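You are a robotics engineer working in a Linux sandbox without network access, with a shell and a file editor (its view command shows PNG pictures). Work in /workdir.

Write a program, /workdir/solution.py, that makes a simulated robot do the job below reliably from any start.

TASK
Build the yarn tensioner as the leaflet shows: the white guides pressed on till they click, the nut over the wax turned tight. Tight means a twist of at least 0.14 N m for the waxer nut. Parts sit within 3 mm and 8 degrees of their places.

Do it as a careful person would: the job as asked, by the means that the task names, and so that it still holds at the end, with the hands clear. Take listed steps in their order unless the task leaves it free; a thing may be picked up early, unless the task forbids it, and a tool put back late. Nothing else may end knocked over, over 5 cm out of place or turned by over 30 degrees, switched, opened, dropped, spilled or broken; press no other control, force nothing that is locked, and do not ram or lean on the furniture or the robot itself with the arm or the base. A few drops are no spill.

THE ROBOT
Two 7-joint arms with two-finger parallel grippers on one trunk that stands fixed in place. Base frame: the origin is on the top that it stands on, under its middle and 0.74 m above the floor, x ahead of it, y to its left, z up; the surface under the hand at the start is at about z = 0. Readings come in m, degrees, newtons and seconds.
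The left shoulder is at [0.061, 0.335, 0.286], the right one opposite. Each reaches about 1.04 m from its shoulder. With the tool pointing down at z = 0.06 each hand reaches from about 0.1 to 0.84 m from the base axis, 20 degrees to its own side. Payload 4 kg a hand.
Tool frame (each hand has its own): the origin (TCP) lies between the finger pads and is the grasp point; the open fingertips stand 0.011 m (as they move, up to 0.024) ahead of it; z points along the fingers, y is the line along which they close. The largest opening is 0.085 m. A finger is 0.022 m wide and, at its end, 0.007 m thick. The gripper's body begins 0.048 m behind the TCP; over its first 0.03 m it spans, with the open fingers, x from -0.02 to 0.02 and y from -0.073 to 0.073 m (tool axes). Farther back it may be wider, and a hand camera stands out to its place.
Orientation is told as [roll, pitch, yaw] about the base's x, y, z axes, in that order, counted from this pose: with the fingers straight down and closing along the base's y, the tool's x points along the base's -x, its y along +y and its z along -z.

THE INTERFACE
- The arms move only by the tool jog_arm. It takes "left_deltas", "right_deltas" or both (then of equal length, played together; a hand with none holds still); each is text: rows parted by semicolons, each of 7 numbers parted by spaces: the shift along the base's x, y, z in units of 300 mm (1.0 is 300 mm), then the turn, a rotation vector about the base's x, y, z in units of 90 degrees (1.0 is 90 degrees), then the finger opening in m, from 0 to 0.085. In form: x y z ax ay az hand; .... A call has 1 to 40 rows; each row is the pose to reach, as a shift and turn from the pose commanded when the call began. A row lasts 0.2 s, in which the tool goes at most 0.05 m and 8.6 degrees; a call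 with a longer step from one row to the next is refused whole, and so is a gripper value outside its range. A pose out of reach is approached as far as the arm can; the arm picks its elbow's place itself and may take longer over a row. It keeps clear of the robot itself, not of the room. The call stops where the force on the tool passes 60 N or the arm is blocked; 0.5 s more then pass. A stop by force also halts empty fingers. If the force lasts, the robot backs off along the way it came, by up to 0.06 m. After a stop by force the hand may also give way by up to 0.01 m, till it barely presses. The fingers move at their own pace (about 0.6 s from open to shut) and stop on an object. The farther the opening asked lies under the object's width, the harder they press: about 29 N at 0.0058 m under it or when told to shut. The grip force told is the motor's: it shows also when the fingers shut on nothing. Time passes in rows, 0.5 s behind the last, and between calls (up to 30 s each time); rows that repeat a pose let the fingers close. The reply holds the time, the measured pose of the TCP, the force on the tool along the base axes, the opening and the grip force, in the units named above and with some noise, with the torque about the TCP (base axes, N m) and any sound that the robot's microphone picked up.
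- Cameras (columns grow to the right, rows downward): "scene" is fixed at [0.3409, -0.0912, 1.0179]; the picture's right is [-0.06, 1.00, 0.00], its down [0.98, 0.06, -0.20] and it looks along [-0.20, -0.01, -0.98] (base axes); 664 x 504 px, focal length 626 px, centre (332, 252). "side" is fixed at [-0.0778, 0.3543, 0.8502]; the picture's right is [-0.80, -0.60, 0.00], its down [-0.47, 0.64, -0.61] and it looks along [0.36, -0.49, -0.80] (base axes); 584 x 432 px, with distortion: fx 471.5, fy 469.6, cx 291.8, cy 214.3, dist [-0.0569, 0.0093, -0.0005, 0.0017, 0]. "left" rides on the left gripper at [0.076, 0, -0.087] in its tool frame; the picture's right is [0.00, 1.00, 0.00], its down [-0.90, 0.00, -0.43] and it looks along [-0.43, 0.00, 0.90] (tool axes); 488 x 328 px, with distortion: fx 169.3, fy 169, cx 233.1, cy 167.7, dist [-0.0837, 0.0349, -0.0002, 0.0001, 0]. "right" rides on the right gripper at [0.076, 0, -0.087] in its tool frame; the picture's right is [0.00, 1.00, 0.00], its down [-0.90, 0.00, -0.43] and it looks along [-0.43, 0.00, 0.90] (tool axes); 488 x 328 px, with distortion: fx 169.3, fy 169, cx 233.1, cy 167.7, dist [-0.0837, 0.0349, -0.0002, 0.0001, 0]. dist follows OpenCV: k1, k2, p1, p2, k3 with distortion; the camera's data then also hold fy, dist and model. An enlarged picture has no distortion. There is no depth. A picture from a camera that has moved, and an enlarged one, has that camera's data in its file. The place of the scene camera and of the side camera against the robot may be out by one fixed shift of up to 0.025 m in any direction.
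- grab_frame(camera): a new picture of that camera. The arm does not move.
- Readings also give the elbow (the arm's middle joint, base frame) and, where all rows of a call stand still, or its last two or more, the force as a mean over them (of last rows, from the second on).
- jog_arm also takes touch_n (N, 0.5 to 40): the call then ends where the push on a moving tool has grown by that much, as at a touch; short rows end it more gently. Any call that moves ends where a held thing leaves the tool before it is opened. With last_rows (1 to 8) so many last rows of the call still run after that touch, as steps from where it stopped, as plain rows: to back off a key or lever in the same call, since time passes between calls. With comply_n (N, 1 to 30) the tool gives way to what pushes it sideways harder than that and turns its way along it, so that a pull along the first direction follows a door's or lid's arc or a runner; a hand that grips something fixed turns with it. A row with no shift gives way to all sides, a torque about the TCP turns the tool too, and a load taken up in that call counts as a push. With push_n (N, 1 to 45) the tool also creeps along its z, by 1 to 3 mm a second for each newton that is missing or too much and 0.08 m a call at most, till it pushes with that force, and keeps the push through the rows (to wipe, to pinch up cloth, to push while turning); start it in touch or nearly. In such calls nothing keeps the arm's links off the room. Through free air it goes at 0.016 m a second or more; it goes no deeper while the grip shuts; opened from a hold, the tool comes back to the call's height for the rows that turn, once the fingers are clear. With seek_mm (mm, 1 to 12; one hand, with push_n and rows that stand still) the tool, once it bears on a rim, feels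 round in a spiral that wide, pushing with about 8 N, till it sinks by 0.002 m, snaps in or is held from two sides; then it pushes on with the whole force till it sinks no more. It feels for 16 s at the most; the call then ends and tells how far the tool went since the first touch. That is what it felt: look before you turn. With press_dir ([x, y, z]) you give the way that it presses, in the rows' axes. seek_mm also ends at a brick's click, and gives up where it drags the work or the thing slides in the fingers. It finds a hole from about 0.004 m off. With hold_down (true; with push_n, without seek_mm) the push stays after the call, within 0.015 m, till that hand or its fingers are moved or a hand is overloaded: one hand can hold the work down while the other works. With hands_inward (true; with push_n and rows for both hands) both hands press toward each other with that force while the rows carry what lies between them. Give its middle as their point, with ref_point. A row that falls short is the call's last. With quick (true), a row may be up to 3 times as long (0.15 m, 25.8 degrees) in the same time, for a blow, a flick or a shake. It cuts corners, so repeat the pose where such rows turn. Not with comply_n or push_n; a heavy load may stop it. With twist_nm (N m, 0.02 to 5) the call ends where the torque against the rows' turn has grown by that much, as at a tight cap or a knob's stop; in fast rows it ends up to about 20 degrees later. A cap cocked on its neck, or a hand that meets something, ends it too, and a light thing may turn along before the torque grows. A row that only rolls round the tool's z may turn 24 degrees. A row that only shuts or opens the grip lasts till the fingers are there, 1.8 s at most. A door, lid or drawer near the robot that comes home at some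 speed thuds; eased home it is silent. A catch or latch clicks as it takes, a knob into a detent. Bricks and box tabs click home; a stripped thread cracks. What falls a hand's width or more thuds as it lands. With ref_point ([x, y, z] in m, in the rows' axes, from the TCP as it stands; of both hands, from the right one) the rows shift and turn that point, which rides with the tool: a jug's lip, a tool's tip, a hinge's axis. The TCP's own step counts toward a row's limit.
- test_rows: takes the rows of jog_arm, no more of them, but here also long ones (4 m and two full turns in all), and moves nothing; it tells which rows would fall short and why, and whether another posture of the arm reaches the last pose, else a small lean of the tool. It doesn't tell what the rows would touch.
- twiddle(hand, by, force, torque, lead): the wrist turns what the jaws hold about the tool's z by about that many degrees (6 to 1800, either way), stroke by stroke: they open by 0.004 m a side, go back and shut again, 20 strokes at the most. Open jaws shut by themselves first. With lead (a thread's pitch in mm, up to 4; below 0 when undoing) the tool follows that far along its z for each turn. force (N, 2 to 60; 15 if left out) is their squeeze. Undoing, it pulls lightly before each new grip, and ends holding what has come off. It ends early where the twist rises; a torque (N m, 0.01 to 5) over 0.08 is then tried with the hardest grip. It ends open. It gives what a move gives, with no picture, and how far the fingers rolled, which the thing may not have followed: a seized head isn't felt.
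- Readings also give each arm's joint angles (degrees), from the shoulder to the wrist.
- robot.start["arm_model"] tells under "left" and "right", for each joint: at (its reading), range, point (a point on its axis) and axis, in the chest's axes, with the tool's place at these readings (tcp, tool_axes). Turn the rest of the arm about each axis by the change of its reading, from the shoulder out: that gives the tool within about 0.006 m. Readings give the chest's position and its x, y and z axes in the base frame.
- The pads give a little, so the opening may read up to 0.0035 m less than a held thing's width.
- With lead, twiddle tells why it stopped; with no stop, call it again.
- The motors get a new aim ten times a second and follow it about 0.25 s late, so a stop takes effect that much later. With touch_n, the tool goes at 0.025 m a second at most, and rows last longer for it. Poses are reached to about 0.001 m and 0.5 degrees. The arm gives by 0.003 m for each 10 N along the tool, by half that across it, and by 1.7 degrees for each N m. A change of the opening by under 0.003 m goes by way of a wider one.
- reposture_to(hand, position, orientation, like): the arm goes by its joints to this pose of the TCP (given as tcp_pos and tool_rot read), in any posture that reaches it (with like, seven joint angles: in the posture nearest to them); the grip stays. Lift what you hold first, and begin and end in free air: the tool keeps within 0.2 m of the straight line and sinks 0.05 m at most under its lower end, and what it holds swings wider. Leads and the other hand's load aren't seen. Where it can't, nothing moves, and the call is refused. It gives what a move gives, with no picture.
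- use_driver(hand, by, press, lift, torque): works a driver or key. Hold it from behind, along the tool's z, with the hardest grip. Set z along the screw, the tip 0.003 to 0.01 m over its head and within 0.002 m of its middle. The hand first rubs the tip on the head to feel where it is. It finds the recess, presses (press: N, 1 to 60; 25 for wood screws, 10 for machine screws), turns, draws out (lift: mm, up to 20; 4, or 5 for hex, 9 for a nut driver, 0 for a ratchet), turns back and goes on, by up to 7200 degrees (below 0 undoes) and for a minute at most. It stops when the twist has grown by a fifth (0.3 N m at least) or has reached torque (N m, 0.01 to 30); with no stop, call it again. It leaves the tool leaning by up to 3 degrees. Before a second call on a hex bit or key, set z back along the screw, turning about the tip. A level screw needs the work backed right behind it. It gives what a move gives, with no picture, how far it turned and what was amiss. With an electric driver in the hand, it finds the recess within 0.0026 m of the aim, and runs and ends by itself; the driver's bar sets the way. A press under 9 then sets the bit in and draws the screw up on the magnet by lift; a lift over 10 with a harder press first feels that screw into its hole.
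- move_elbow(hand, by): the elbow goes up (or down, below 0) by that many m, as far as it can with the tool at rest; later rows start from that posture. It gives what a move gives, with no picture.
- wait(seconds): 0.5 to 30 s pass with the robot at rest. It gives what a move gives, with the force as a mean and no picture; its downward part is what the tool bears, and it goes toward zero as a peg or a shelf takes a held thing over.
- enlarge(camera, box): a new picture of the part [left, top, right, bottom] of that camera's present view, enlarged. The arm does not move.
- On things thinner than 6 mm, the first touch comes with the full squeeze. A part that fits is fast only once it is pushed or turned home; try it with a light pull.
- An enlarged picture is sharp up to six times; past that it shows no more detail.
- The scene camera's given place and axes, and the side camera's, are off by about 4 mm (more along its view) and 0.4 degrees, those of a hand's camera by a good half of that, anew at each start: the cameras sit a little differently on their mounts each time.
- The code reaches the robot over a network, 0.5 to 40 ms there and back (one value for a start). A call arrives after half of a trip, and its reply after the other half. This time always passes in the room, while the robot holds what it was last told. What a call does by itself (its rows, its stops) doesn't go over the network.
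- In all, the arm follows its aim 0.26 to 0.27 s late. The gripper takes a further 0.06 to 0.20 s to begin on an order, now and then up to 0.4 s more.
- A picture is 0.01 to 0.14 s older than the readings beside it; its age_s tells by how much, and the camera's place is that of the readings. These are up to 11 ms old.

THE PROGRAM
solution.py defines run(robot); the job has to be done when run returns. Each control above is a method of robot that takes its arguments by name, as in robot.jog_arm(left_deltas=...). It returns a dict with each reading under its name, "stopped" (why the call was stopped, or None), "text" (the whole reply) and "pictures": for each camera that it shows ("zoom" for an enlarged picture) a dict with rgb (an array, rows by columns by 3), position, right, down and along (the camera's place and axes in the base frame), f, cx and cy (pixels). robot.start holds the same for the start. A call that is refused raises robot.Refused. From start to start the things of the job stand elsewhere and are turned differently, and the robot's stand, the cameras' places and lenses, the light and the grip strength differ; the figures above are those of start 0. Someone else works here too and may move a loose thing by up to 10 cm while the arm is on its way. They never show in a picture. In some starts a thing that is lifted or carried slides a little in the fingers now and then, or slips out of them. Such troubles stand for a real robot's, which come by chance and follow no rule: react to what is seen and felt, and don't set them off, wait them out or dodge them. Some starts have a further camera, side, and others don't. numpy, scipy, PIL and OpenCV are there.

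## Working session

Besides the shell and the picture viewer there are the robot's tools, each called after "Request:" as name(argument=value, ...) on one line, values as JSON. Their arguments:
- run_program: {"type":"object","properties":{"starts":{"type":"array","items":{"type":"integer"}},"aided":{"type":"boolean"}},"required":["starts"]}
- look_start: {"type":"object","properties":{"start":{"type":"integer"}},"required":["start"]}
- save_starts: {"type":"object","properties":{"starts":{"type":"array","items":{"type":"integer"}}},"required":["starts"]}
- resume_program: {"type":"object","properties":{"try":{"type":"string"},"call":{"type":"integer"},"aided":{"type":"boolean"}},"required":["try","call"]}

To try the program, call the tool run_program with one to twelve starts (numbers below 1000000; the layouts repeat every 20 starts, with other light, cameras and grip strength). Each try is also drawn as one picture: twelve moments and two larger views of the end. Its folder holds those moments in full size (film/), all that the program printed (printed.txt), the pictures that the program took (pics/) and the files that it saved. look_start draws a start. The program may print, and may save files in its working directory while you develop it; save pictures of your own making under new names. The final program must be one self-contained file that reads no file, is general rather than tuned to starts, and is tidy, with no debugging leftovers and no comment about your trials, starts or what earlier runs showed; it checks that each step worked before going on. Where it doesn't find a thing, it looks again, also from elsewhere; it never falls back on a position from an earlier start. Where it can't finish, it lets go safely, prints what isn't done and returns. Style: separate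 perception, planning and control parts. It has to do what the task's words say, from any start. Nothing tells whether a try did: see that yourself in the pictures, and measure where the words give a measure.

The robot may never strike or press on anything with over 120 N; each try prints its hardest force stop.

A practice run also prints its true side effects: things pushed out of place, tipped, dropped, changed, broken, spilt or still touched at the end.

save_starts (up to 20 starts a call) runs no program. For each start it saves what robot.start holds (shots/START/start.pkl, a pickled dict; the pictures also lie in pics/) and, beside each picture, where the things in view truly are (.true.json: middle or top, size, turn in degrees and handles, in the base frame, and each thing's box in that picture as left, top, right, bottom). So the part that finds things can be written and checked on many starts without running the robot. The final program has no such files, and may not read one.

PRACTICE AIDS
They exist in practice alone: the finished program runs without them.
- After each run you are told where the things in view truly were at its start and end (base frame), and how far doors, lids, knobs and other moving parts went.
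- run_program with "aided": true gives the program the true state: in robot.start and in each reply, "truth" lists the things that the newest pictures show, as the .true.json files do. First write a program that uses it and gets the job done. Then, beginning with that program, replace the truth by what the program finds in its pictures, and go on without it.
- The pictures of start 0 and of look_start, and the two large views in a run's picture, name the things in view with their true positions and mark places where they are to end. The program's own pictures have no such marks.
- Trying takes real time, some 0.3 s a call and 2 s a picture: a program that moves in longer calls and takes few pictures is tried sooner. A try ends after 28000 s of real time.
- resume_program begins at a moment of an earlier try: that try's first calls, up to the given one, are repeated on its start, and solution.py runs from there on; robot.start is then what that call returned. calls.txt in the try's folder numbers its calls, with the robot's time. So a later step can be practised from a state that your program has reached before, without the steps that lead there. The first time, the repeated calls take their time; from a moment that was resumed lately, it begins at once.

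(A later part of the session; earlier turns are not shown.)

```bash
cd /workdir; cat dev/g_job.py
```

```text
# ======================================================================================
# The job
# ======================================================================================

TRIES = 12
SLACK = 2 * MM
SNUG, TIGHT, TWIST_MARGIN = 0.07, 0.14, 0.05  # N m
TIGHTENING_STEP = 1.5
THREAD_PITCH = 1 * MM
INNER_STATIONS = ((0.24, -25), (0.24, 0), (0.38, 0))
OUTER_STATIONS = ((0.38, 15), (0.24, 0), (0.24, -25))


class Job:
    """Builds the tensioner step by step. One arm works at a time while the other is parked."""

    def __init__(self, robot):
        self.link = Link(robot)
        self.arms = {hand: Arm(self.link, hand) for hand in HANDS}
        self.scene = Scene([IDENTITY.shifted(arm.kinematics.shoulder * [1, 1, 0])
                            for arm in self.arms.values()])
        self.arm, self.planners = self.arms["left"], planners_for(self.arms, self.scene)
        self.doubtful, self.lost_at = [], None
        self.visited, self.secured = set(), set()

    def build(self):
        self.get_bearings()
        for seat in STEPS:
            self.fill(seat)
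        for seat in self.inspect():
            self.scene.built.remove(seat)
            self.fill(seat)

    def withdraw(self):
        """Takes the working hand out of the way."""
        for _ in range(3):
            try:
                return self.go(self.planner.park)
            except Mishap:
                self.recover()

    # Moving about

    @property
    def planner(self):
        return self.planners[self.arm.hand]

    def use(self, hand):
        if hand != self.arm.hand:
            self.go(self.planner.park)
            self.arm = self.arms[hand]

    def go(self, goal):
        """Takes the working hand to a pose by a free route."""
        arm = self.arm
        path = self.planner.route(arm.aim, goal, arm.width, arm.load)
        if path is None:
            raise Mishap(f"the {arm.hand} arm has no free route")
        if path:
            arm.travel(path)
        if arm.posture_error()[0] > 0.07:
            arm.raise_elbow()

    def go_to_view(self, point, distance, wish, hands=HANDS):
        """Aims the camera of either hand at a point; wish tells the cost of each direction."""
        options = []
        for hand in [self.arm.hand] if self.arm.load else hands:
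            arm = self.arms[hand]
            found = self.planners[hand].viewpoint(arm.camera, point, distance, arm.aim, wish)
            if found:
                options.append((found[1] + 0.4 * (arm is not self.arm), hand, found[0]))
        if not options:
            raise Mishap("no hand can look at the place")
        _, hand, pose = min(options, key=lambda option: option[0])
        self.use(hand)
        if self.arm.opening < OPEN and not self.arm.load:
            self.arm.open(OPEN)
        self.go(pose)

    def look_round(self, point, distance, zooms, count=2, slant=27, hands=HANDS):
        """Pictures of a point by one hand, from several sides at about that slant."""
        views, sides = [], []

        def wish(directions):
            cost = np.abs(angle_between(directions, UP) - slant) / 20
            for side in sides:
                cost += 2.5 * np.maximum(1 - angle_between(directions, side) / (1.3 * slant), 0)
            return cost

        for _ in range(count):
            self.go_to_view(point, distance, wish, [self.arm.hand] if views else hands)
            views += [self.arm.look(point, zoom) for zoom in zooms]
            sides.append(unit(views[-1].camera.p - point))
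        return views

    # Finding things

    def get_bearings(self):
        """Finds the leaflet, the boards, the bed and the parts, and calibrates both cameras."""
        survey = self.survey_middle()
        self.planners = planners_for(self.arms, self.scene)
        for hand in HANDS:
            self.arm = self.arms[hand]
            survey += self.survey_side()
            learn_bench_colour([view for view in survey if view.mount is self.arm.mount])
            self.go(self.planner.park)
        self.scene.boards = find_boards(survey)
        self.scene.bed = find_bed(survey, self.scene)
        if not self.scene.bed:
            self.search_bench()
        for hand in HANDS[::-1]:
            self.calibrate(hand)
        self.doubtful = find_parts(survey, self.scene)

    def survey_middle(self):
        """Pictures of the middle of the bench, taken till they show the leaflet."""
        first = [arm.picture([0, 0, *arm.lens["rgb"].shape[1::-1]]) for arm in self.arms.values()]
        for arm in self.arms.values():
            arm.reposture(Pose(np.array([0.26, arm.kinematics.shoulder[1], 0.34]), facing(0)))
        views = []
        for y, height in ((0.125, 0.25), (0.2, 0.3), (0.14, 0.33)):
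            for arm in self.arms.values():
                side = np.sign(arm.kinematics.shoulder[1])
                for x, lean in INNER_STATIONS:
                    arm.shift(Pose(np.array([x, side * y, height]), facing(0, lean)), TRAVEL_STEP)
                    views += self.wide_pictures(arm)
                learn_bench_colour([view for view in views if view.mount is arm.mount])
            self.scene.leaflet = find_leaflet(first + views)
            if self.scene.leaflet:
                return views
        raise Mishap("the leaflet is not to be seen")

    def survey_side(self):
        """Pictures of the working hand's side of the bench."""
        views, side = [], np.sign(self.arm.kinematics.shoulder[1])
        y = side * max(side * self.scene.leaflet.p[1] + 0.36, 0.28)
        for x, lean in OUTER_STATIONS:
            with suppress(Mishap):
                self.go(Pose(np.array([x, y, 0.25]), facing(0, lean)))
                views += self.wide_pictures(self.arm)
        return views

    @staticmethod
    def wide_pictures(arm):
        return [arm.picture([left, 0, left + 272, 183]) for left in (0, 200)]

    def calibrate(self, hand):
        """Learns how a hand's camera sits on its mount, from pictures of the bed."""
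        mount = self.arms[hand].mount
        for _ in range(3):
            known = mount.error, mount.information
            with suppress(Mishap):
                views = self.look_round(self.scene.bed.p + UP * 0.02, 0.24, (1.7, 3.5), 3, 30, [hand])
                return self.measure_bed(views, calibrate=True)
            mount.error, mount.information = known

    def measure_bed(self, views, screens=(), calibrate=False):
        """Takes the bed's pose from pictures; if they do not show it there, looks for it."""
        fit = fit_bed(views, self.scene, screens, calibrate)
        if fit.score > 0.35:
            self.scene.bed = fit.pose
            return
        self.arm.rise_to(0.2)
        found = find_bed(self.look_round(self.scene.bed.p, 0.36, [1.5], 3, 22), self.scene)
        if found:
            self.scene.bed = found
        else:
            self.search_bench()
        raise Mishap("the bed was not where it had been seen")

    def look_closely(self, point):
        """Finds out what lies at a place, and enters it in the scene; returns it, or None."""
        scene = self.scene
        scene.loose = [part for part in scene.loose if np.linalg.norm(part.pose.p - point) > 0.012]
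        kinds = [kind for kind in KINDS if any(seat.kind is kind and seat not in scene.built
                                               for seat in STEPS)]
        views = self.look_round(point, 0.2, [3.5])
        part = examine(point, views, scene, kinds, 2)
        if part and part.credibility > 0.3 and part.pose.axis[2] < 0.995:
            views += self.look_along(part)
            part = examine(part.pose.p, views, scene, kinds, 3, 4)
        if not part or part.credibility < 0.42:
            return None
        if part.kind is WAX:
            part.pose = squared(part.pose, views)
        scene.loose = [other for other in scene.loose if not part.overlaps(other)] + [part]
        return part

    def look_along(self, part):
        """Slanting pictures of both ends of a part that does not stand upright."""
        views = []
        for end in (1, -1):
            side = unit(end * unit(part.pose.axis * [1, 1, 0]) + UP)
            self.go_to_view(part.pose.p, 0.2, lambda way: angle_between(way, side) / 10,
                            [self.arm.hand])
            views.append(self.arm.look(part.pose.p, 4))
        return views

    def search(self, point):
        """Looks anew at the surroundings of a place."""
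        views = self.look_round(point * [1, 1, 0], 0.33, [1.7], 3, 22)
        before = self.scene.loose
        self.scene.loose = [part for part in before if np.linalg.norm(part.pose.p - point) > 0.13]
        self.doubtful = find_parts(views, self.scene)
        self.scene.loose += [part for part in before if self.scene.missing(part.kind) > 0
                             and not any(part.overlaps(other) for other in self.scene.loose)]

    def search_bench(self):
        """Looks anew at the whole bench."""
        views, scene = [], self.scene
        for y, x in product(scene.leaflet.p[1] + np.array([0.45, 0.15, -0.15, -0.45]),
                            (0.15, scene.leaflet.p[0] - 0.07)):
            with suppress(Mishap):
                views += self.look_round(np.array([x, y, 0.0]), 0.36, [1.5], 2, 22)
        scene.boards = max(find_boards(views), scene.boards, key=len)
        scene.bed = find_bed(views, scene) or scene.bed
        if not scene.bed:
            raise Mishap("the bed is not to be seen")
        scene.loose = []
        self.doubtful = find_parts(views, scene)

    def locate(self, seat):
        """A loose part for the seat, seen closely just now."""
        target = (self.scene.bed @ seat.pose).p
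        for stage in range(4):
            if self.lost_at is not None:
                place, self.lost_at = self.lost_at, None
                self.search(place)
            elif stage > 1:
                self.search_bench()
            known = [part for part in self.scene.loose if part.kind is seat.kind]
            known.sort(key=lambda part: np.linalg.norm(part.pose.p - target))
            for place in [part.pose.p for part in known] + self.doubtful[:2 * stage]:
                part = self.look_closely(place)
                if part and part.kind is seat.kind:
                    return part
                if not part and stage == 0:
                    self.lost_at = place
                    break
        raise Mishap(f"no {seat.kind.name} is to be found")

    # Handling parts

    def fill(self, seat):
        """Does one step of the leaflet, mending what goes wrong, till it is seen to be done."""
        for _ in range(TRIES):
            try:
                perched = self.check(seat) if seat in self.visited else None
                if perched and self.is_home(seat, perched):
                    self.scene.built.append(seat)
                    self.lost_at = None
                    return
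                self.attempt(seat, perched)
            except Mishap as mishap:
                print(f"Trouble with {seat}: {mishap}.")
                self.recover()
        raise Mishap(f"{seat} did not go on in {TRIES} tries")

    def attempt(self, seat, perched):
        """Takes a part to its seat, or to a better place if it cannot go there at once.

        perched is the part if it is on its post already, but not yet home."""
        part, snaps = perched or self.locate(seat), self.link.snaps
        transfer = plan_fitting(self.planners, part, seat, self.arm.hand)
        if not transfer:
            return self.relay(part, seat)
        if perched and seat.kind in FASTENED:
            part.pose = Pose(part.pose.p, (transfer.goal @ transfer.grasp.inverse()).R)
            self.pick(transfer)
        else:
            self.pick(transfer)
            self.lift()
            self.thread(seat)
        if seat.kind is GUIDE:
            self.press_home(seat, snaps)
        elif seat.kind is NUT:
            self.screw_tight(seat)
        self.let_go(seat.travel + SIGHTING)

    def relay(self, part, seat):
        """Puts a part on a free spot from which it can be taken to its seat."""
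        transfer = plan_relay(self.planners, part, seat, self.arm.hand)
        if not transfer:
            raise Mishap("no hand can take it where it lies")
        self.pick(transfer)
        self.lift()
        self.set_down([transfer.goal @ transfer.grasp.inverse()])

    def pick(self, transfer):
        """Closes the fingers on a loose part, after a last look at it."""
        part = transfer.part
        self.use(transfer.hand)
        arm = self.arm
        self.lost_at = part.pose.p
        self.go(before(HOVER)(part.pose @ transfer.grasp))
        pose = fit_again(part, arm.look(part.pose.p, 4), self.scene)
        self.scene.loose = [other for other in self.scene.loose if other is not part]
        if not pose:
            raise Mishap("it is no longer where it was seen")
        grasp = pose @ transfer.grasp
        self.scene.failed_grasps.append(grasp)
        arm.open(transfer.opening)
        arm.shift(before(0.03)(grasp))
        if not arm.follow(between(arm.aim, before(5 * MM)(grasp), SLOW_STEP)
                          + between(before(5 * MM)(grasp), grasp, 2 * FINE_STEP), touch_n=4):
            if np.linalg.norm(arm.pose.p - grasp.p) > 3 * MM:
                raise Mishap("the fingers met something on their way down")
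            arm.glide(before(1 * MM)(arm.aim))
        arm.close_on(Part(part.kind, between_pads(arm.pose.inverse() @ pose)))

    def lift(self):
        """Lifts the gripped part, and sees how it sits in the fingers."""
        arm = self.arm
        if not arm.glide(above(0.012)(arm.aim), SLOW_STEP, touch_n=8):
            raise Mishap("it does not come up")
        arm.shift(above(LIFT - 0.012)(arm.aim))
        self.measure_load()
        self.scene.failed_grasps.pop()

    def measure_load(self):
        arm = self.arm
        view = arm.look((arm.pose @ arm.load.pose).p, 3)
        arm.load = fit_held(arm.load, view)
        if arm.load.credibility < 0.35:
            raise Mishap("it sits askew in the fingers")
        return view

    def set_down(self, rests):
        """Puts the held part on the bench, at the first of these poses that the hand can."""
        arm = self.arm
        options = (self.planner.setting_down(arm.load.kind, arm.load.pose, rest, SLACK / 2)
                   for rest in rests)
        goal, _ = next(filter(None, options), (None, None))
        if not goal:
            raise Mishap("it cannot be set down as it is held")
        self.go(above(HOVER)(goal))
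        arm.shift(above(0.015)(goal))
        arm.glide(above(-5 * MM)(goal), FINE_STEP, touch_n=2.5)
        self.scene.loose.append(Part(arm.load.kind, arm.pose @ arm.load.pose))
        self.let_go(HOVER)
        self.lost_at = None

    def let_go(self, rise):
        arm = self.arm
        arm.open(arm.width + LET_GO_PLAY)
        arm.shift(above(rise)(arm.aim))

    def seated(self, seat):
        """The tool pose that holds the load in its seat, turned as little as can be."""
        arm = self.arm
        home = self.scene.bed @ seat.pose
        x, y, _ = home.R.T @ (arm.aim @ arm.load.pose).R[:, 0]
        yaw = np.degrees(np.arctan2(y, x))
        return home @ spun(90 * round(yaw / 90) if seat.kind is WAX else yaw) @ arm.load.pose.inverse()

    def thread(self, seat):
        """Brings the held part over its post and lowers it onto it."""
        arm = self.arm
        found = self.planner.fitting(seat, arm.load.pose, SLACK)
        if not found:
            raise Mishap("it cannot go to its seat as it is held")
        drop = (found[0] @ arm.load.pose).p[2] - (self.scene.bed @ seat.pose).p[2]
        self.go(above(seat.travel + SIGHTING - drop)(found[0]))
        self.lost_at = (self.scene.bed @ seat.pose).p
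        self.visited.add(seat)
        views = [arm.look(self.lost_at, 1.5)]
        self.measure_bed(views, [(seat.kind.shape, arm.pose @ arm.load.pose)])
        for across, along, spin in ((0, 0, 0), (0, 0, 0), (2, 0, 4), (-2, 0, -4), (0, 2, 8),
                                    (0, -2, -8)):
            arm.shift(above(seat.travel + 0.01)(self.seated(seat)))
            views = views[:1] + [self.measure_load(), arm.look(self.lost_at, 1.5)]
            self.measure_bed(views, [(seat.kind.shape, arm.pose @ arm.load.pose)])
            home = self.seated(seat)
            home = home.shifted(np.cross(home.R[:, 1], UP) * across * MM + home.R[:, 1] * along * MM)
            if seat.kind is WAX:
                home = home @ arm.load.pose @ spun(spin) @ arm.load.pose.inverse()
            if self.lower(seat, home, drop):
                return
            arm.shift(above(seat.travel + 0.01)(home), SLOW_STEP)
            views = []
        raise Mishap("its hole does not find the post")

    def lower(self, seat, home, drop):
        """Lowers the held part along its post; tells whether it got far enough down."""
        arm = self.arm
        arm.shift(above(seat.travel + 4 * MM)(home), SLOW_STEP)
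        if seat.kind is NUT:
            return self.start_nut(seat, home)
        entered = above(seat.travel - (13 if seat.kind in (WAX, COVER) else 6) * MM)(home)
        if not arm.glide(entered, FINE_STEP, touch_n=5):
            return False
        if seat.kind is not GUIDE:
            arm.glide(above(drop)(home), 2 * FINE_STEP, touch_n=7)
        return True

    def press_home(self, seat, snaps):
        """Presses the held guide down till it snaps; snaps is how many were heard before."""
        arm, home = self.arm, self.seated(seat)
        for force in (9, 14, 20):
            arm.glide(above(-7 * MM)(home), FINE_STEP, touch_n=force)
            arm.ease()
            if self.link.snaps > snaps:
                break
        if self.link.snaps == snaps and not arm.is_held_down():
            raise Mishap("it does not snap on")
        self.secured.add(seat)

    def start_nut(self, seat, home):
        """Sets the held nut on its stud and turns it; tells whether the thread has caught."""
        arm = self.arm
        if arm.glide(above(seat.travel - 4 * MM)(home), FINE_STEP, touch_n=3):
            return False
        start = arm.aim
        self.turn_nut(self.stroke(seat), twist_nm=SNUG)
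        if not arm.is_held_down():
            return False
        self.regrip_nut(start)
        return True

    def screw_tight(self, seat):
        """Runs the held nut down stroke by stroke, then tightens it by measure."""
        arm, start, stroke = self.arm, self.arm.aim, self.stroke(seat)
        for _ in range(int((seat.travel / THREAD_PITCH + 2) * 360 / stroke)):
            snug = not self.turn_nut(stroke, twist_nm=SNUG)
            self.regrip_nut(start)
            if snug and self.tighten(stroke):
                return self.secured.add(seat)
            if snug:
                self.regrip_nut(start)
        raise Mishap("it does not get tight")

    def tighten(self, room):
        """Turns the snug nut on in small steps; tells whether the twist measures tight."""
        for turned in np.arange(TIGHTENING_STEP, min(room, 45), TIGHTENING_STEP):
            self.turn_nut(TIGHTENING_STEP)
            twist = self.arm.twist(self.nut_axis())
            if twist > TIGHT + TWIST_MARGIN or turned > 8 and twist < SNUG / 2:
                break
        return twist > TIGHT + TWIST_MARGIN / 2

    def nut_axis(self):
        return (self.arm.aim @ self.arm.load.pose).p

    def stroke(self, seat):
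        """How many degrees the held nut can be turned before the fingers take a new hold."""
        height = (self.scene.bed @ seat.pose).p[2] - self.nut_axis()[2]
        degrees = self.planner.free_turn(seat, above(height)(self.arm.aim))
        if degrees < 30:
            raise Mishap("the hand has no room to turn it")
        return degrees

    def turn_nut(self, degrees, **guards):
        """Turns the held nut clockwise, following its thread; False if that was stopped."""
        axis, angles = self.nut_axis(), np.linspace(0, degrees, int(np.ceil(degrees / 4)) + 1)[1:]
        return self.arm.follow([about(axis, angle, THREAD_PITCH * angle / 360) @ self.arm.aim
                                for angle in angles], **guards)

    def regrip_nut(self, start):
        """Lets the nut go, turns the hand back to the way it faced at start, and grips again."""
        arm, nut, axis = self.arm, self.arm.load, self.nut_axis()
        degrees = turn_size(start.R, arm.aim.R)
        arm.open(nut.kind.width + LET_GO_PLAY)
        angles = np.linspace(0, degrees, int(degrees / ROW_TURN) + 2)[1:]
        if not arm.follow([about(axis, -angle) @ arm.aim for angle in angles], touch_n=6):
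            raise Mishap("the fingers met something as they turned back")
        arm.close_on(nut)

    # Checking and mending

    def check(self, seat):
        """The seat's part if it is on its post, else None."""
        place = (self.scene.bed @ seat.pose).p
        for slant in (42, 30):
            views = self.look_round(place, 0.2, (1.5, 3.5), 1, slant)
            self.measure_bed(views)
            part = find_on_post(seat, views[1:], self.scene)
            if part:
                return part
        self.visited.discard(seat)
        self.secured.discard(seat)
        return None

    def is_home(self, seat, part):
        rise = (part.pose.p - (self.scene.bed @ seat.pose).p)[2]
        return abs(rise) < 2.5 * MM and (seat in self.secured or seat.kind not in FASTENED)

    def inspect(self):
        """The posts' topmost seats that a last look at the whole bed does not show filled."""
        seats = list({seat.x: seat for seat in STEPS}.values())
        with suppress(Mishap):
            views = self.look_round(self.scene.bed.p + UP * 0.03, 0.27, [1.7], 2, 35)
            self.measure_bed(views)
            found = {seat: find_on_post(seat, views, self.scene) for seat in seats}
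            return [seat for seat, part in found.items() if not (part and self.is_home(seat, part))]
        return seats

    def recover(self):
        """Gets the working hand empty and into free air, in a posture that the planner knows."""
        arm = self.arm
        with suppress(Mishap):
            if arm.load and not arm.is_held_down():
                self.put_aside()
        if arm.load or arm.dropped_at is not None:
            self.lost_at = arm.pose.p if arm.dropped_at is None else arm.dropped_at
            arm.dropped_at = None
        with suppress(Mishap):
            arm.open(min(max(arm.width, arm.opening) + LET_GO_PLAY, OPEN))
            arm.rise_to(0.13)
        with suppress(Mishap):
            if not arm.posture_error()[1] < 70:
                arm.rise_to(0.35)
                arm.reposture(self.planner.park)

    def put_aside(self):
        """Sets the held part on a free spot, or failing that on what is under it."""
        arm = self.arm
        arm.rise_to(0.13)
        try:
            self.set_down(resting_places(self.scene, arm.load.kind, arm.aim.p))
        except Mishap:
            if arm.load:
                arm.glide(above(-arm.aim.p[2])(arm.aim), SLOW_STEP, touch_n=2.5)


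def run(robot):
    job = Job(robot)
    try:
        job.build()
    except Mishap as mishap:
        print(f"Giving up: {mishap}.")
    job.withdraw()
    for seat in STEPS:
        if seat not in job.scene.built:
            print(f"Not done: {seat}.")
```

```bash
cd /workdir; cat dev/c_kin.py dev/e_plan.py
```

```text
# ======================================================================================
# Planning
# ======================================================================================

ROW_TURN, TRAVEL_STEP, CARRY_STEP = 7.5, 0.04, 0.025
YAW_STEP, LONGEST_STROKE = 15, 10
PITCHES = (0, 12, -12, 22, -22, 32, -32, 45, -45, 60, -60, 75, 90, 105, 120, -120, 135)
LET_GO_PLAY = 9 * MM
HOVER, LIFT, SIGHTING = 0.055, 0.05, 0.04
ROUTE_GAPS = (14 * MM, 7 * MM, 3 * MM)
STEEPEST_TILT = 66
LEAST_MARGINS = np.array([10, 5, 10, 2, 10, 4, 25])
EASY_MARGINS = np.array([30, 25, 30, 10, 30, 20, 70])


class Kinematics:
    """One arm as a ball shoulder, a hinged elbow and a ball wrist; all methods take stacks."""

    def __init__(self, model, chest):
        placed, points, axes = Pose(np.array(chest, float), np.eye(3)), [], []
        for point, axis, reading in zip(model["point"], model["axis"], model["at"]):
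            points.append(placed.apply(point))
            axes.append(placed.R @ axis)
            R = turn(axis, -reading)
            placed = placed @ Pose(point - R @ point, R)
        heights = [points[1][2], points[3][2], points[5][2], placed.apply(model["tcp"])[2]]
        self.upper, self.fore, self.hand = np.diff(heights)
        self.shoulder = np.array([*points[0][:2], heights[0]])
        self.sign = np.sign([axis[1] + axis[2] for axis in axes])
        self.limits = np.array(model["range"], float)
        self.limits[4] = -90, 90  # Beyond this, inverse() turns the wrist over.
        self.flange = placed.R @ np.array(model["tool_axes"]).T

    @staticmethod
    def _chain(angles):
        R = np.eye(3)
        for i, angle in enumerate(angles):
            R = R @ turn([0, 1, 0] if i % 2 else UP, angle)
        return R

    def forward(self, joints):
        """Elbow, wrist, tool position and tool rotation for rows of joint angles."""
        a = (np.atleast_2d(joints) * self.sign).T
        elbow = self.shoulder + self.upper * self._chain(a[:2])[:, :, 2]
        wrist = elbow + self.fore * self._chain(a[:4])[:, :, 2]
        R = self._chain(a)
        return elbow, wrist, wrist + self.hand * R[:, :, 2], R @ self.flange

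    def inverse(self, p, R, swivel=0.0):
        """Joint angles with the elbow up, swung out by swivel; NaN where out of reach."""
        p, R = np.reshape(p, (-1, 3)), np.reshape(R, (-1, 3, 3))
        span = p - self.hand * R[:, :, 2] - self.shoulder
        length, along = np.linalg.norm(span, axis=1), unit(span)
        bend = (length ** 2 - self.upper ** 2 - self.fore ** 2) / (2 * self.upper * self.fore)
        lift = np.arccos(np.clip((self.upper ** 2 + length ** 2 - self.fore ** 2)
                                 / (2 * self.upper * length), -1, 1))[:, None]
        above = unit(UP - along * along[:, 2:])
        swing = np.reshape(np.radians(swivel), (-1, 1))
        out = np.cos(swing) * above + np.sin(swing) * np.cross(along, above)
        upper = np.cos(lift) * along + np.sin(lift) * out
        a1, a2 = self._aim(upper, along)
        fore = np.einsum("nij,ni->nj", self._chain([a1, a2]), span - self.upper * upper)
        a3 = np.degrees(np.arctan2(fore[:, 1], fore[:, 0]))
        a4 = np.degrees(np.arccos(np.clip(bend, -1, 1)))
        rest = np.swapaxes(self._chain([a1, a2, a3, a4]), 1, 2) @ R @ self.flange.T
        a5, a6 = self._aim(rest[:, :, 2], np.array([[1.0, 0, 0]]))
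        rest = np.swapaxes(self._chain([a5, a6]), 1, 2) @ rest
        a7 = np.degrees(np.arctan2(rest[:, 1, 0], rest[:, 0, 0]))
        joints = np.column_stack([a1, a2, a3, a4, a5, a6, a7]) * self.sign
        joints[np.abs(bend) > 1] = np.nan
        return joints

    @staticmethod
    def _aim(direction, ahead):
        """Pan and tilt that point a z axis along direction, panning toward ahead."""
        side = np.where(np.sum(direction[:, :2] * ahead[:, :2], axis=1) < 0, -1.0, 1.0)
        return (np.degrees(np.arctan2(side * direction[:, 1], side * direction[:, 0])),
                side * np.degrees(np.arccos(np.clip(direction[:, 2], -1, 1))))

    def margin(self, joints):
        """Each joint's distance from its nearer limit, negative where out of reach."""
        gaps = np.minimum(joints - self.limits[:, 0], self.limits[:, 1] - joints)
        return np.nan_to_num(gaps, nan=-180.0)



def facing(yaw, lean=0.0):
    """The tool pointing down with its camera toward yaw; lean lifts the camera's side."""
    return turn(UP, yaw) @ turn([0, 1, 0], -lean) @ np.diag([1.0, -1.0, -1.0])


def between(start, goal, step):
    """Poses on the straight way to goal, at most step apart, without start."""
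    twist = twist_between(start, goal)
    count = int(max(1, np.ceil(np.linalg.norm(twist[:3]) / step - 1e-6),
                    np.ceil(np.degrees(np.linalg.norm(twist[3:])) / ROW_TURN)))
    return [nudged(start, twist * (i + 1) / count) for i in range(count)]


@lru_cache(maxsize=None)
def holds(kind, pitch):
    """The ways for the pads to hold a part across its width, pitched so far off its axis.

    They are (cost, tool pose in the part's frame) pairs, best first; the pads close along y."""
    low, high = np.array(kind.band) * MM
    band, tip = np.outer(np.linspace(low, high, 61), UP), fingertip(kind.width)
    R, way, found = facing(0, pitch), np.sign(pitch) or 1.0, []
    corners = np.array([[-11 * MM, 0, tip], [11 * MM, 0, tip]]) @ R.T
    span = np.ptp(corners[:, 0])
    reaches = {span / 2, span - 4 * MM, kind.body.radius - 1.7 * MM, 6 * MM} if pitch else {span / 2}
    for reach, height in product(reaches, (1.5, 2.2, 3, 4.5, 6, 7, 8.5, 11, 15, 20)):
        tool = Pose(np.array([way * (reach - np.max(way * corners[:, 0])), 0,
                              kind.body.bottom + height * MM - corners[:, 2].min()]), R)
        x, _, z = tool.local(band).T
        covered = (np.abs(x) < 10.5 * MM) & (z < tip) & (z > tip - 37 * MM)
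        length = covered.mean() * (high - low)
        if length > 5.4 * MM:
            found.append((16 * MM / min(length, 20 * MM) + 60 * abs(x[covered].mean())
                          - 5 * height * MM, tool))
    return sorted(found, key=lambda hold: hold[0])


@lru_cache(maxsize=None)
def hand_skin(opening):
    """Points on the fingers and on the rest of the hand, in the tool frame."""
    blocks = finger_blocks(opening)
    return (np.concatenate([block.skin(5.6 * MM) for block in blocks[:4]]),
            np.concatenate([block.skin(12 * MM) for block in (*blocks[4:], *HAND_BODY)]))


def above(height):
    """The function that raises a tool pose."""
    return lambda tool: tool.shifted(UP * height)


def before(distance):
    """The function that draws a grasp back the way that the hand comes to it."""
    return lambda tool: tool.shifted(unit(UP - tool.axis) * distance)


def too_flat(tools):
    """Infinite for each tool pose that leans too far to work with, else zero."""
    return np.where(angle_between([tool.axis for tool in tools], -UP) > STEEPEST_TILT, np.inf, 0.0)


def about(axis, degrees, sink=0.0):
    """The motion that turns clockwise about the upright line through a point, and sinks."""
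    return Pose(axis - UP * sink, turn(UP, -degrees)) @ IDENTITY.shifted(-axis)


@dataclass
class Transfer:
    """One hand's way to take a part and put it elsewhere.

    grasp is the tool's pose in the part's frame; goal is the tool's pose as the part is let go."""
    hand: str
    part: Part
    grasp: Pose
    opening: float
    goal: Pose
    cost: float


class Planner:
    """Finds poses and routes for one arm that keep clear of the scene and of the parked arm."""

    def __init__(self, kinematics, scene):
        self.kinematics, self.scene, self.neighbour = kinematics, scene, []
        outward = np.sign(kinematics.shoulder[1]) * np.arange(75, -16, -15)
        poses = [Pose(kinematics.shoulder * [1, 1, 0] + 0.2 * heading(way) + 0.44 * UP, facing(way))
                 for way in outward]
        self.park = poses[np.argmax(self.room_for(poses, OPEN, scene.room()))]

    def parked_body(self):
        """The arm at its parking place, as obstacles for the other one."""
        elbow, wrist, _, _ = (row[0] for row in self.kinematics.forward(self.joints([self.park])))
        solids = [(block, self.park) for block in (*finger_blocks(OPEN), *HAND_BODY)]
        for a, b in ((self.kinematics.shoulder, elbow), (elbow, wrist), (wrist, self.park.p)):
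            end = np.linalg.norm(b - a) / MM + (45 if b is not self.park.p else -130)
            solids.append((Lathe([(0, -45), (50, -45), (50, end), (0, end)]),
                           Pose(a, frame_about(b - a))))
        return [(solid, pose, 15 * MM) for solid, pose in solids]

    def joints(self, tools):
        return self.kinematics.inverse([tool.p for tool in tools], [tool.R for tool in tools])

    def strain(self, tools):
        """How awkward each tool pose is for the arm; infinite where it is out of reach."""
        margins = self.kinematics.margin(self.joints(tools))
        strain = np.maximum(1 - margins / EASY_MARGINS, 0).sum(axis=1)
        return np.where(np.all(margins > LEAST_MARGINS, axis=1), strain, np.inf)

    def room_for(self, tools, opening, obstacles, load=None):
        """The clearance of the arm, its hand and its load at each tool pose."""
        elbow, wrist, p, R = self.kinematics.forward(self.joints(tools))
        obstacles, (fingers, body) = obstacles + self.neighbour, hand_skin(round(opening, 3))
        upper = self.kinematics.shoulder * 0.6 + elbow * 0.4
        links = np.concatenate([np.linspace(a, b, 10, axis=1) for a, b in (
            (upper, elbow), (elbow, wrist), (wrist, p - 0.17 * R[:, :, 2]))], axis=1)
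        least = clearance(obstacles, links, 45 * MM)
        for cloud, radius in [(fingers, 0.0), (body, 3 * MM)] + (
                [(load.skin[::2], 0.0)] if load else []):
            least = clearance(obstacles, p[:, None] + cloud @ np.swapaxes(R, 1, 2), radius, least)
        return least

    def _best(self, tools, costs, ways, obstacles, limit=np.inf, slack=0.0):
        """The index and cost of the cheapest tool pose whose ways are all free, or None.

        Each way is a function that gives a pose for a tool pose, and the opening there; slack is
        how much of the obstacles' gaps may be used up."""
        costs = costs + self.strain(tools)
        order = [i for i in np.argsort(costs) if costs[i] < limit]
        for batch in np.split(np.array(order, int), [2, 8, 24]):
            for way, opening in ways:
                if len(batch):
                    batch = batch[np.isfinite(self.strain([way(tools[i]) for i in batch]))]
                if len(batch):
                    batch = batch[self.room_for([way(tools[i]) for i in batch], opening,
                                                obstacles) > -slack]
            if len(batch):
                return batch[0], costs[batch[0]]
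        return None

    def take(self, part, grasps, limit=np.inf):
        """The best of these grasps (tool poses in the part's frame), as (index, cost, opening)."""
        pose = self.scene.resting(part.kind, part.pose)
        pose = pose if abs(pose.p[2] - part.pose.p[2]) < 4.5 * MM else part.pose
        tools, width = [pose @ grasp for grasp in grasps], part.kind.width
        axes = np.array([tool.R[2, 1:] for tool in tools])
        costs = 2.5 * (1 + axes[:, 1]) + 1.5 * np.abs(axes[:, 0]) + too_flat(tools)
        for failed in self.scene.failed_grasps:
            if np.linalg.norm(failed.p - pose.p) < 0.035:
                costs += 2.0 * (np.abs([tool.R[:, 1] @ failed.R[:, 1] for tool in tools]) > 0.9)
        tips = np.array(list(product((-11 * MM, 11 * MM), (-width / 2, width / 2),
                                     [fingertip(width)])))
        costs[clearance(self.scene.ground(), np.array([t.apply(tips) for t in tools])) < 0] = np.inf
        for play, extra in ((16 * MM, 0.0), (7 * MM, 0.5)):
            ways = [(above(0), width), (above(LIFT), width)] + [
                (before(back), width + play) for back in (0, 0.012, 0.028, HOVER)]
            best = self._best(tools, costs + extra, ways, self.scene.obstacles(but=part), limit)
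            if best:
                return *best, width + play
        return None

    def put(self, kind, tools, rise, slack):
        """The best of these tool poses for letting a part go, with its cost, or None.

        The hand comes straight down from rise above, and leaves the same way."""
        ways = [(above(0), kind.width)] + [(above(height), kind.width + LET_GO_PLAY)
                                           for height in (0, 0.015, 0.04, rise)]
        best = self._best(tools, too_flat(tools), ways, self.scene.obstacles(), slack=slack)
        return best and (tools[best[0]], best[1])

    def turning(self, seat, tool, slack):
        """Tool poses clockwise round the seated nut from this one, and how awkward each is."""
        axis = (self.scene.bed @ seat.pose).p
        tools = [about(axis, yaw) @ tool for yaw in range(0, 360, YAW_STEP)]
        strain = self.strain(tools) + too_flat(tools)
        strain += self.strain([tool.shifted(UP * (seat.travel + HOVER)) for tool in tools])
        free = np.flatnonzero(np.isfinite(strain))
        if len(free):
            gaps = self.room_for([tools[i] for i in free], NUT.width + LET_GO_PLAY,
                                 self.scene.obstacles())
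            strain[free[gaps < 1 * MM - slack]] = np.inf
        return tools, strain

    def free_turn(self, seat, tool):
        """How many degrees of a stroke the hand has room for, from this pose at the seated nut."""
        strain = self.turning(seat, tool, 3 * MM)[1][1:LONGEST_STROKE + 1]
        return YAW_STEP * int(np.cumprod(np.isfinite(strain)).sum())

    def fitting(self, seat, held, slack=0.0):
        """The tool pose that sets a held part (in the tool frame) in its seat, and its cost.

        For the nut it is the pose from which the best stroke begins. Loose-fitting parts may be
        let go a little above their seats."""
        home = self.scene.bed @ seat.pose
        if seat.kind is NUT:
            tools, strain = self.turning(seat, home @ held.inverse(), slack)
            cost, first = min((np.roll(strain, -i)[:steps + 1].mean() + 12 / steps, i)
                              for i in range(len(tools)) for steps in range(3, LONGEST_STROKE + 1))
            return (tools[first], cost) if np.isfinite(cost) else None
        yaws = np.arange(0, 360, 90 if seat.kind is WAX else YAW_STEP)
        for drop in (0.0,) if seat.kind is GUIDE else sorted({0.6 * MM, 2.5 * MM, 3 * slack} - {0}):
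            tools = [(home @ spun(yaw) @ held.inverse()).shifted(UP * drop) for yaw in yaws]
            best = self.put(seat.kind, tools, seat.travel + SIGHTING, slack * (seat.kind is GUIDE))
            if best:
                return best[0], best[1] + 150 * drop
        return None

    def setting_down(self, kind, held, rest, slack=0.0):
        """The tool pose that sets a held part down along the axis of rest, and its cost."""
        level = Pose(held.p, frame_about(held.axis, np.cross([0, 1, 0], held.axis)))
        return self.put(kind, [rest @ spun(spin) @ level.inverse()
                               for spin in np.arange(0, 360, 2 * YAW_STEP)], HOVER, slack)

    def transfer(self, hand, part, placing, limit=np.inf):
        """The cheapest way to take a part and let it go as placing(held pose) finds, or None."""
        kind, best = part.kind, None
        flips = [IDENTITY]
        if kind.reversible and part.pose.axis[2] < 0.5:
            flips.append(Pose(np.zeros(3), turn([1, 0, 0], 180)))
        for pitch, flip in product(PITCHES, flips):
            pose, options = part.pose @ flip, holds(kind, pitch)
            slant = abs(pitch) / 20 + 0.3 * (pitch < 0)
            if not options or slant + options[0][0] >= limit:
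                continue
            level = np.cross(UP, pose.axis) if abs(pose.axis[2]) < 0.995 else pose.R[:, 1]
            first = np.degrees(np.arctan2(-level @ pose.R[:, 0], level @ pose.R[:, 1]))
            spins = [flip @ spun(first + spin) for spin in np.arange(0, 360, YAW_STEP)]
            clear = options[0][1].shifted(-options[0][1].axis * 0.02)
            taken = self.take(part, [spin @ clear for spin in spins], limit - slant - options[0][0])
            if not taken or kind is not WAX and not placing(self, clear.inverse()):
                continue
            for cost, hold in options:
                found = self._transfer_by(part, spins, hold, placing, limit - slant - cost)
                if found:
                    limit = slant + cost + found[3]
                    best = Transfer(hand, part, *found[:3], limit)
                    break
        return best

    def _transfer_by(self, part, spins, hold, placing, limit):
        """Grasp, opening, goal and cost for one hold; the wax roll's spin counts at both ends."""
        spins = list(spins)
        for _ in range(6 if part.kind is WAX else 1):
            taken = spins and self.take(part, [spin @ hold for spin in spins], limit)
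            if not taken:
                break
            spin = spins.pop(taken[0])
            placed = placing(self, hold.inverse() @ Pose(np.zeros(3), frame_about(
                UP, spin.R[0] if part.kind is WAX else [1, 0, 0])))
            if placed and taken[1] + placed[1] < limit and all(
                    self.route(self.park, stop, taken[2], gaps=ROUTE_GAPS[-1:]) for stop in (
                        before(HOVER)(part.pose @ spin @ hold), above(HOVER)(placed[0]))):
                return spin @ hold, taken[2], placed[0], taken[1] + placed[1]
        return None

    def viewpoint(self, camera, point, distance, start, wish):
        """The tool pose that best aims the camera (given in the tool frame) at a point.

        wish tells how much it costs to look from each direction. Returns (pose, cost) or None."""
        tools = [Pose(point - R @ (camera.p + distance * camera.axis), R)
                 for yaw, lean in product(range(0, 360, 20), (-30, -15, 0, 15, 30, 50, 70))
                 for R in [facing(yaw, lean)]]
        costs = wish(-np.array([tool.R @ camera.axis for tool in tools]))
        costs += np.nan_to_num(np.abs(self.joints(tools) - self.joints([start])).max(axis=1)) / 300
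        best = self._best(tools, costs, [(above(-0.012), OPEN), (above(0), OPEN)],
                          self.scene.obstacles())
        return best and (tools[best[0]], best[1])

    def route(self, start, goal, opening, load=None, gaps=ROUTE_GAPS):
        """Tool poses, a row apart, on a free way between two poses; None if there is none."""
        obstacles = self.scene.obstacles()
        ends = self.room_for([start, goal], opening, obstacles, load)
        outward = np.sign(self.kinematics.shoulder[1])
        detours = [Pose(np.array([0.33, outward * y, 0.3]), facing(0)) for y in (0.3, 0.1)]
        for gap, detour, height in product(gaps, [[]] + [[pose] for pose in detours],
                                           (0.0, 0.1, 0.14, 0.2, 0.27, 0.34)):
            raised = [pose.shifted(UP * max(height - pose.p[2], 0)) for pose in (start, goal)]
            stops = self.joints([start, raised[0], *detour, raised[1], goal])
            if np.isnan(stops).any():
                continue
            path = [pose for a, b in zip(stops, stops[1:])
                    for pose in self._leg(a, b, CARRY_STEP if load else TRAVEL_STEP)]
            if self._is_free([start] + path, ends, gap, opening, obstacles, load):
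                return path
        return None

    def _leg(self, start, goal, step):
        """Tool poses along the straight way between two sets of joint angles, then a pause."""
        _, _, p, R = self.kinematics.forward(np.linspace(start, goal, 60))
        rows = np.maximum(np.linalg.norm(np.diff(p, axis=0), axis=1) / step,
                          turn_size(R[1:], R[:-1]) / ROW_TURN)
        rows = np.concatenate([[0], np.cumsum(rows)])
        marks = np.linspace(0, rows[-1], int(np.ceil(rows[-1] - 1e-3)) + 1)[1:]
        shares = np.interp(marks, rows, np.linspace(0, 1, 60))
        if not len(shares):
            return []
        _, _, p, R = self.kinematics.forward(start + np.outer([*shares, 1.0], goal - start))
        return [Pose(*pair) for pair in zip(p, R)]

    def _is_free(self, path, ends, gap, opening, obstacles, load):
        """Whether a path keeps a gap; near its ends, as much room as they have is enough."""
        poses = path[:1] + [pose for a, b in zip(path, path[1:])
                            for pose in (nudged(a, twist_between(a, b) / 2), b)]
        if np.isnan(self.joints(poses)).any():
            return False
        steps = [np.linalg.norm(twist_between(a, b) * [1, 1, 1, 0.1, 0.1, 0.1])
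                 for a, b in zip(poses, poses[1:])]
        gone = np.concatenate([[0], np.cumsum(steps)])
        wanted = np.minimum(ends[0] + 0.12 * gone, ends[1] + 0.12 * (gone[-1] - gone))
        wanted = np.minimum(wanted, gap) - 1.5 * MM
        return all((self.room_for(poses[i::4], opening, obstacles, load) > wanted[i::4]).all()
                   for i in range(min(4, len(poses))))


def planners_for(arms, scene):
    planners = {hand: Planner(arms[hand].kinematics, scene) for hand in HANDS}
    for hand, other in (HANDS, HANDS[::-1]):
        planners[hand].neighbour = planners[other].parked_body()
    return planners


def free_spots(scene, near):
    """Level places with room for a part, within reach of both arms, nearest to a point first."""
    spots = np.array([[x, y, 0.0] for x, y in product(np.arange(0.2, 0.5, 0.025),
                                                      np.arange(-0.3, 0.31, 0.025))])
    things = [item for item in scene.obstacles() if item[0] not in (BENCH, BOARD)]
    room = clearance(things, spots[:, None] + UP * 0.012, enough=0.08)
    for board in scene.boards:
        edge = np.abs(board.local(spots)[:, :2]) - BOARD.half[:2]
        room[np.abs(edge.max(axis=1)) < 0.035] = 0
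    costs = np.linalg.norm((spots - near)[:, :2], axis=1) + 5 * (0.08 - room) + np.abs(spots[:, 1])
    chosen = []
    for i in np.argsort(costs):
        if room[i] > 0.04 and all(np.linalg.norm(spots[i] - spot) > 0.07 for spot in chosen):
            chosen.append(spots[i])
    return chosen[:5]


def resting_places(scene, kind, near):
    """Poses in which a part can be left on a free spot: upright first, then on its side."""
    spots = free_spots(scene, near)
    poses = [IDENTITY.shifted(spot) for spot in spots]
    poses += [Pose(spot, frame_about(heading(way), UP))
              for spot, way in product(spots[:2], (90, -90, 135, -135, 45, -45))]
    return [scene.resting(kind, pose) for pose in poses]


def cheapest_transfer(planners, part, placing, active):
    """The cheapest transfer of either arm; the active one keeps the job if it is nearly as good."""
    own = planners[active].transfer(active, part, placing)
    other = HANDS[1 - HANDS.index(active)]
    return planners[other].transfer(other, part, placing, own.cost - 0.3 if own else np.inf) or own


def plan_fitting(planners, part, seat, active):
    """A transfer that takes the part straight to its seat, or None."""
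    return cheapest_transfer(planners, part, lambda planner, held: planner.fitting(seat, held),
                             active)


def plan_relay(planners, part, seat, active):
    """A transfer that sets the part down where it can be taken to its seat from, or None."""
    scene, kind = planners[active].scene, part.kind
    for rest in resting_places(scene, kind, (part.pose.p + (scene.bed @ seat.pose).p) / 2):
        found = cheapest_transfer(
            planners, part, lambda planner, held: planner.setting_down(kind, held, rest), active)
        if found and plan_fitting(planners, Part(kind, rest), seat, active):
            return found
    return None
```

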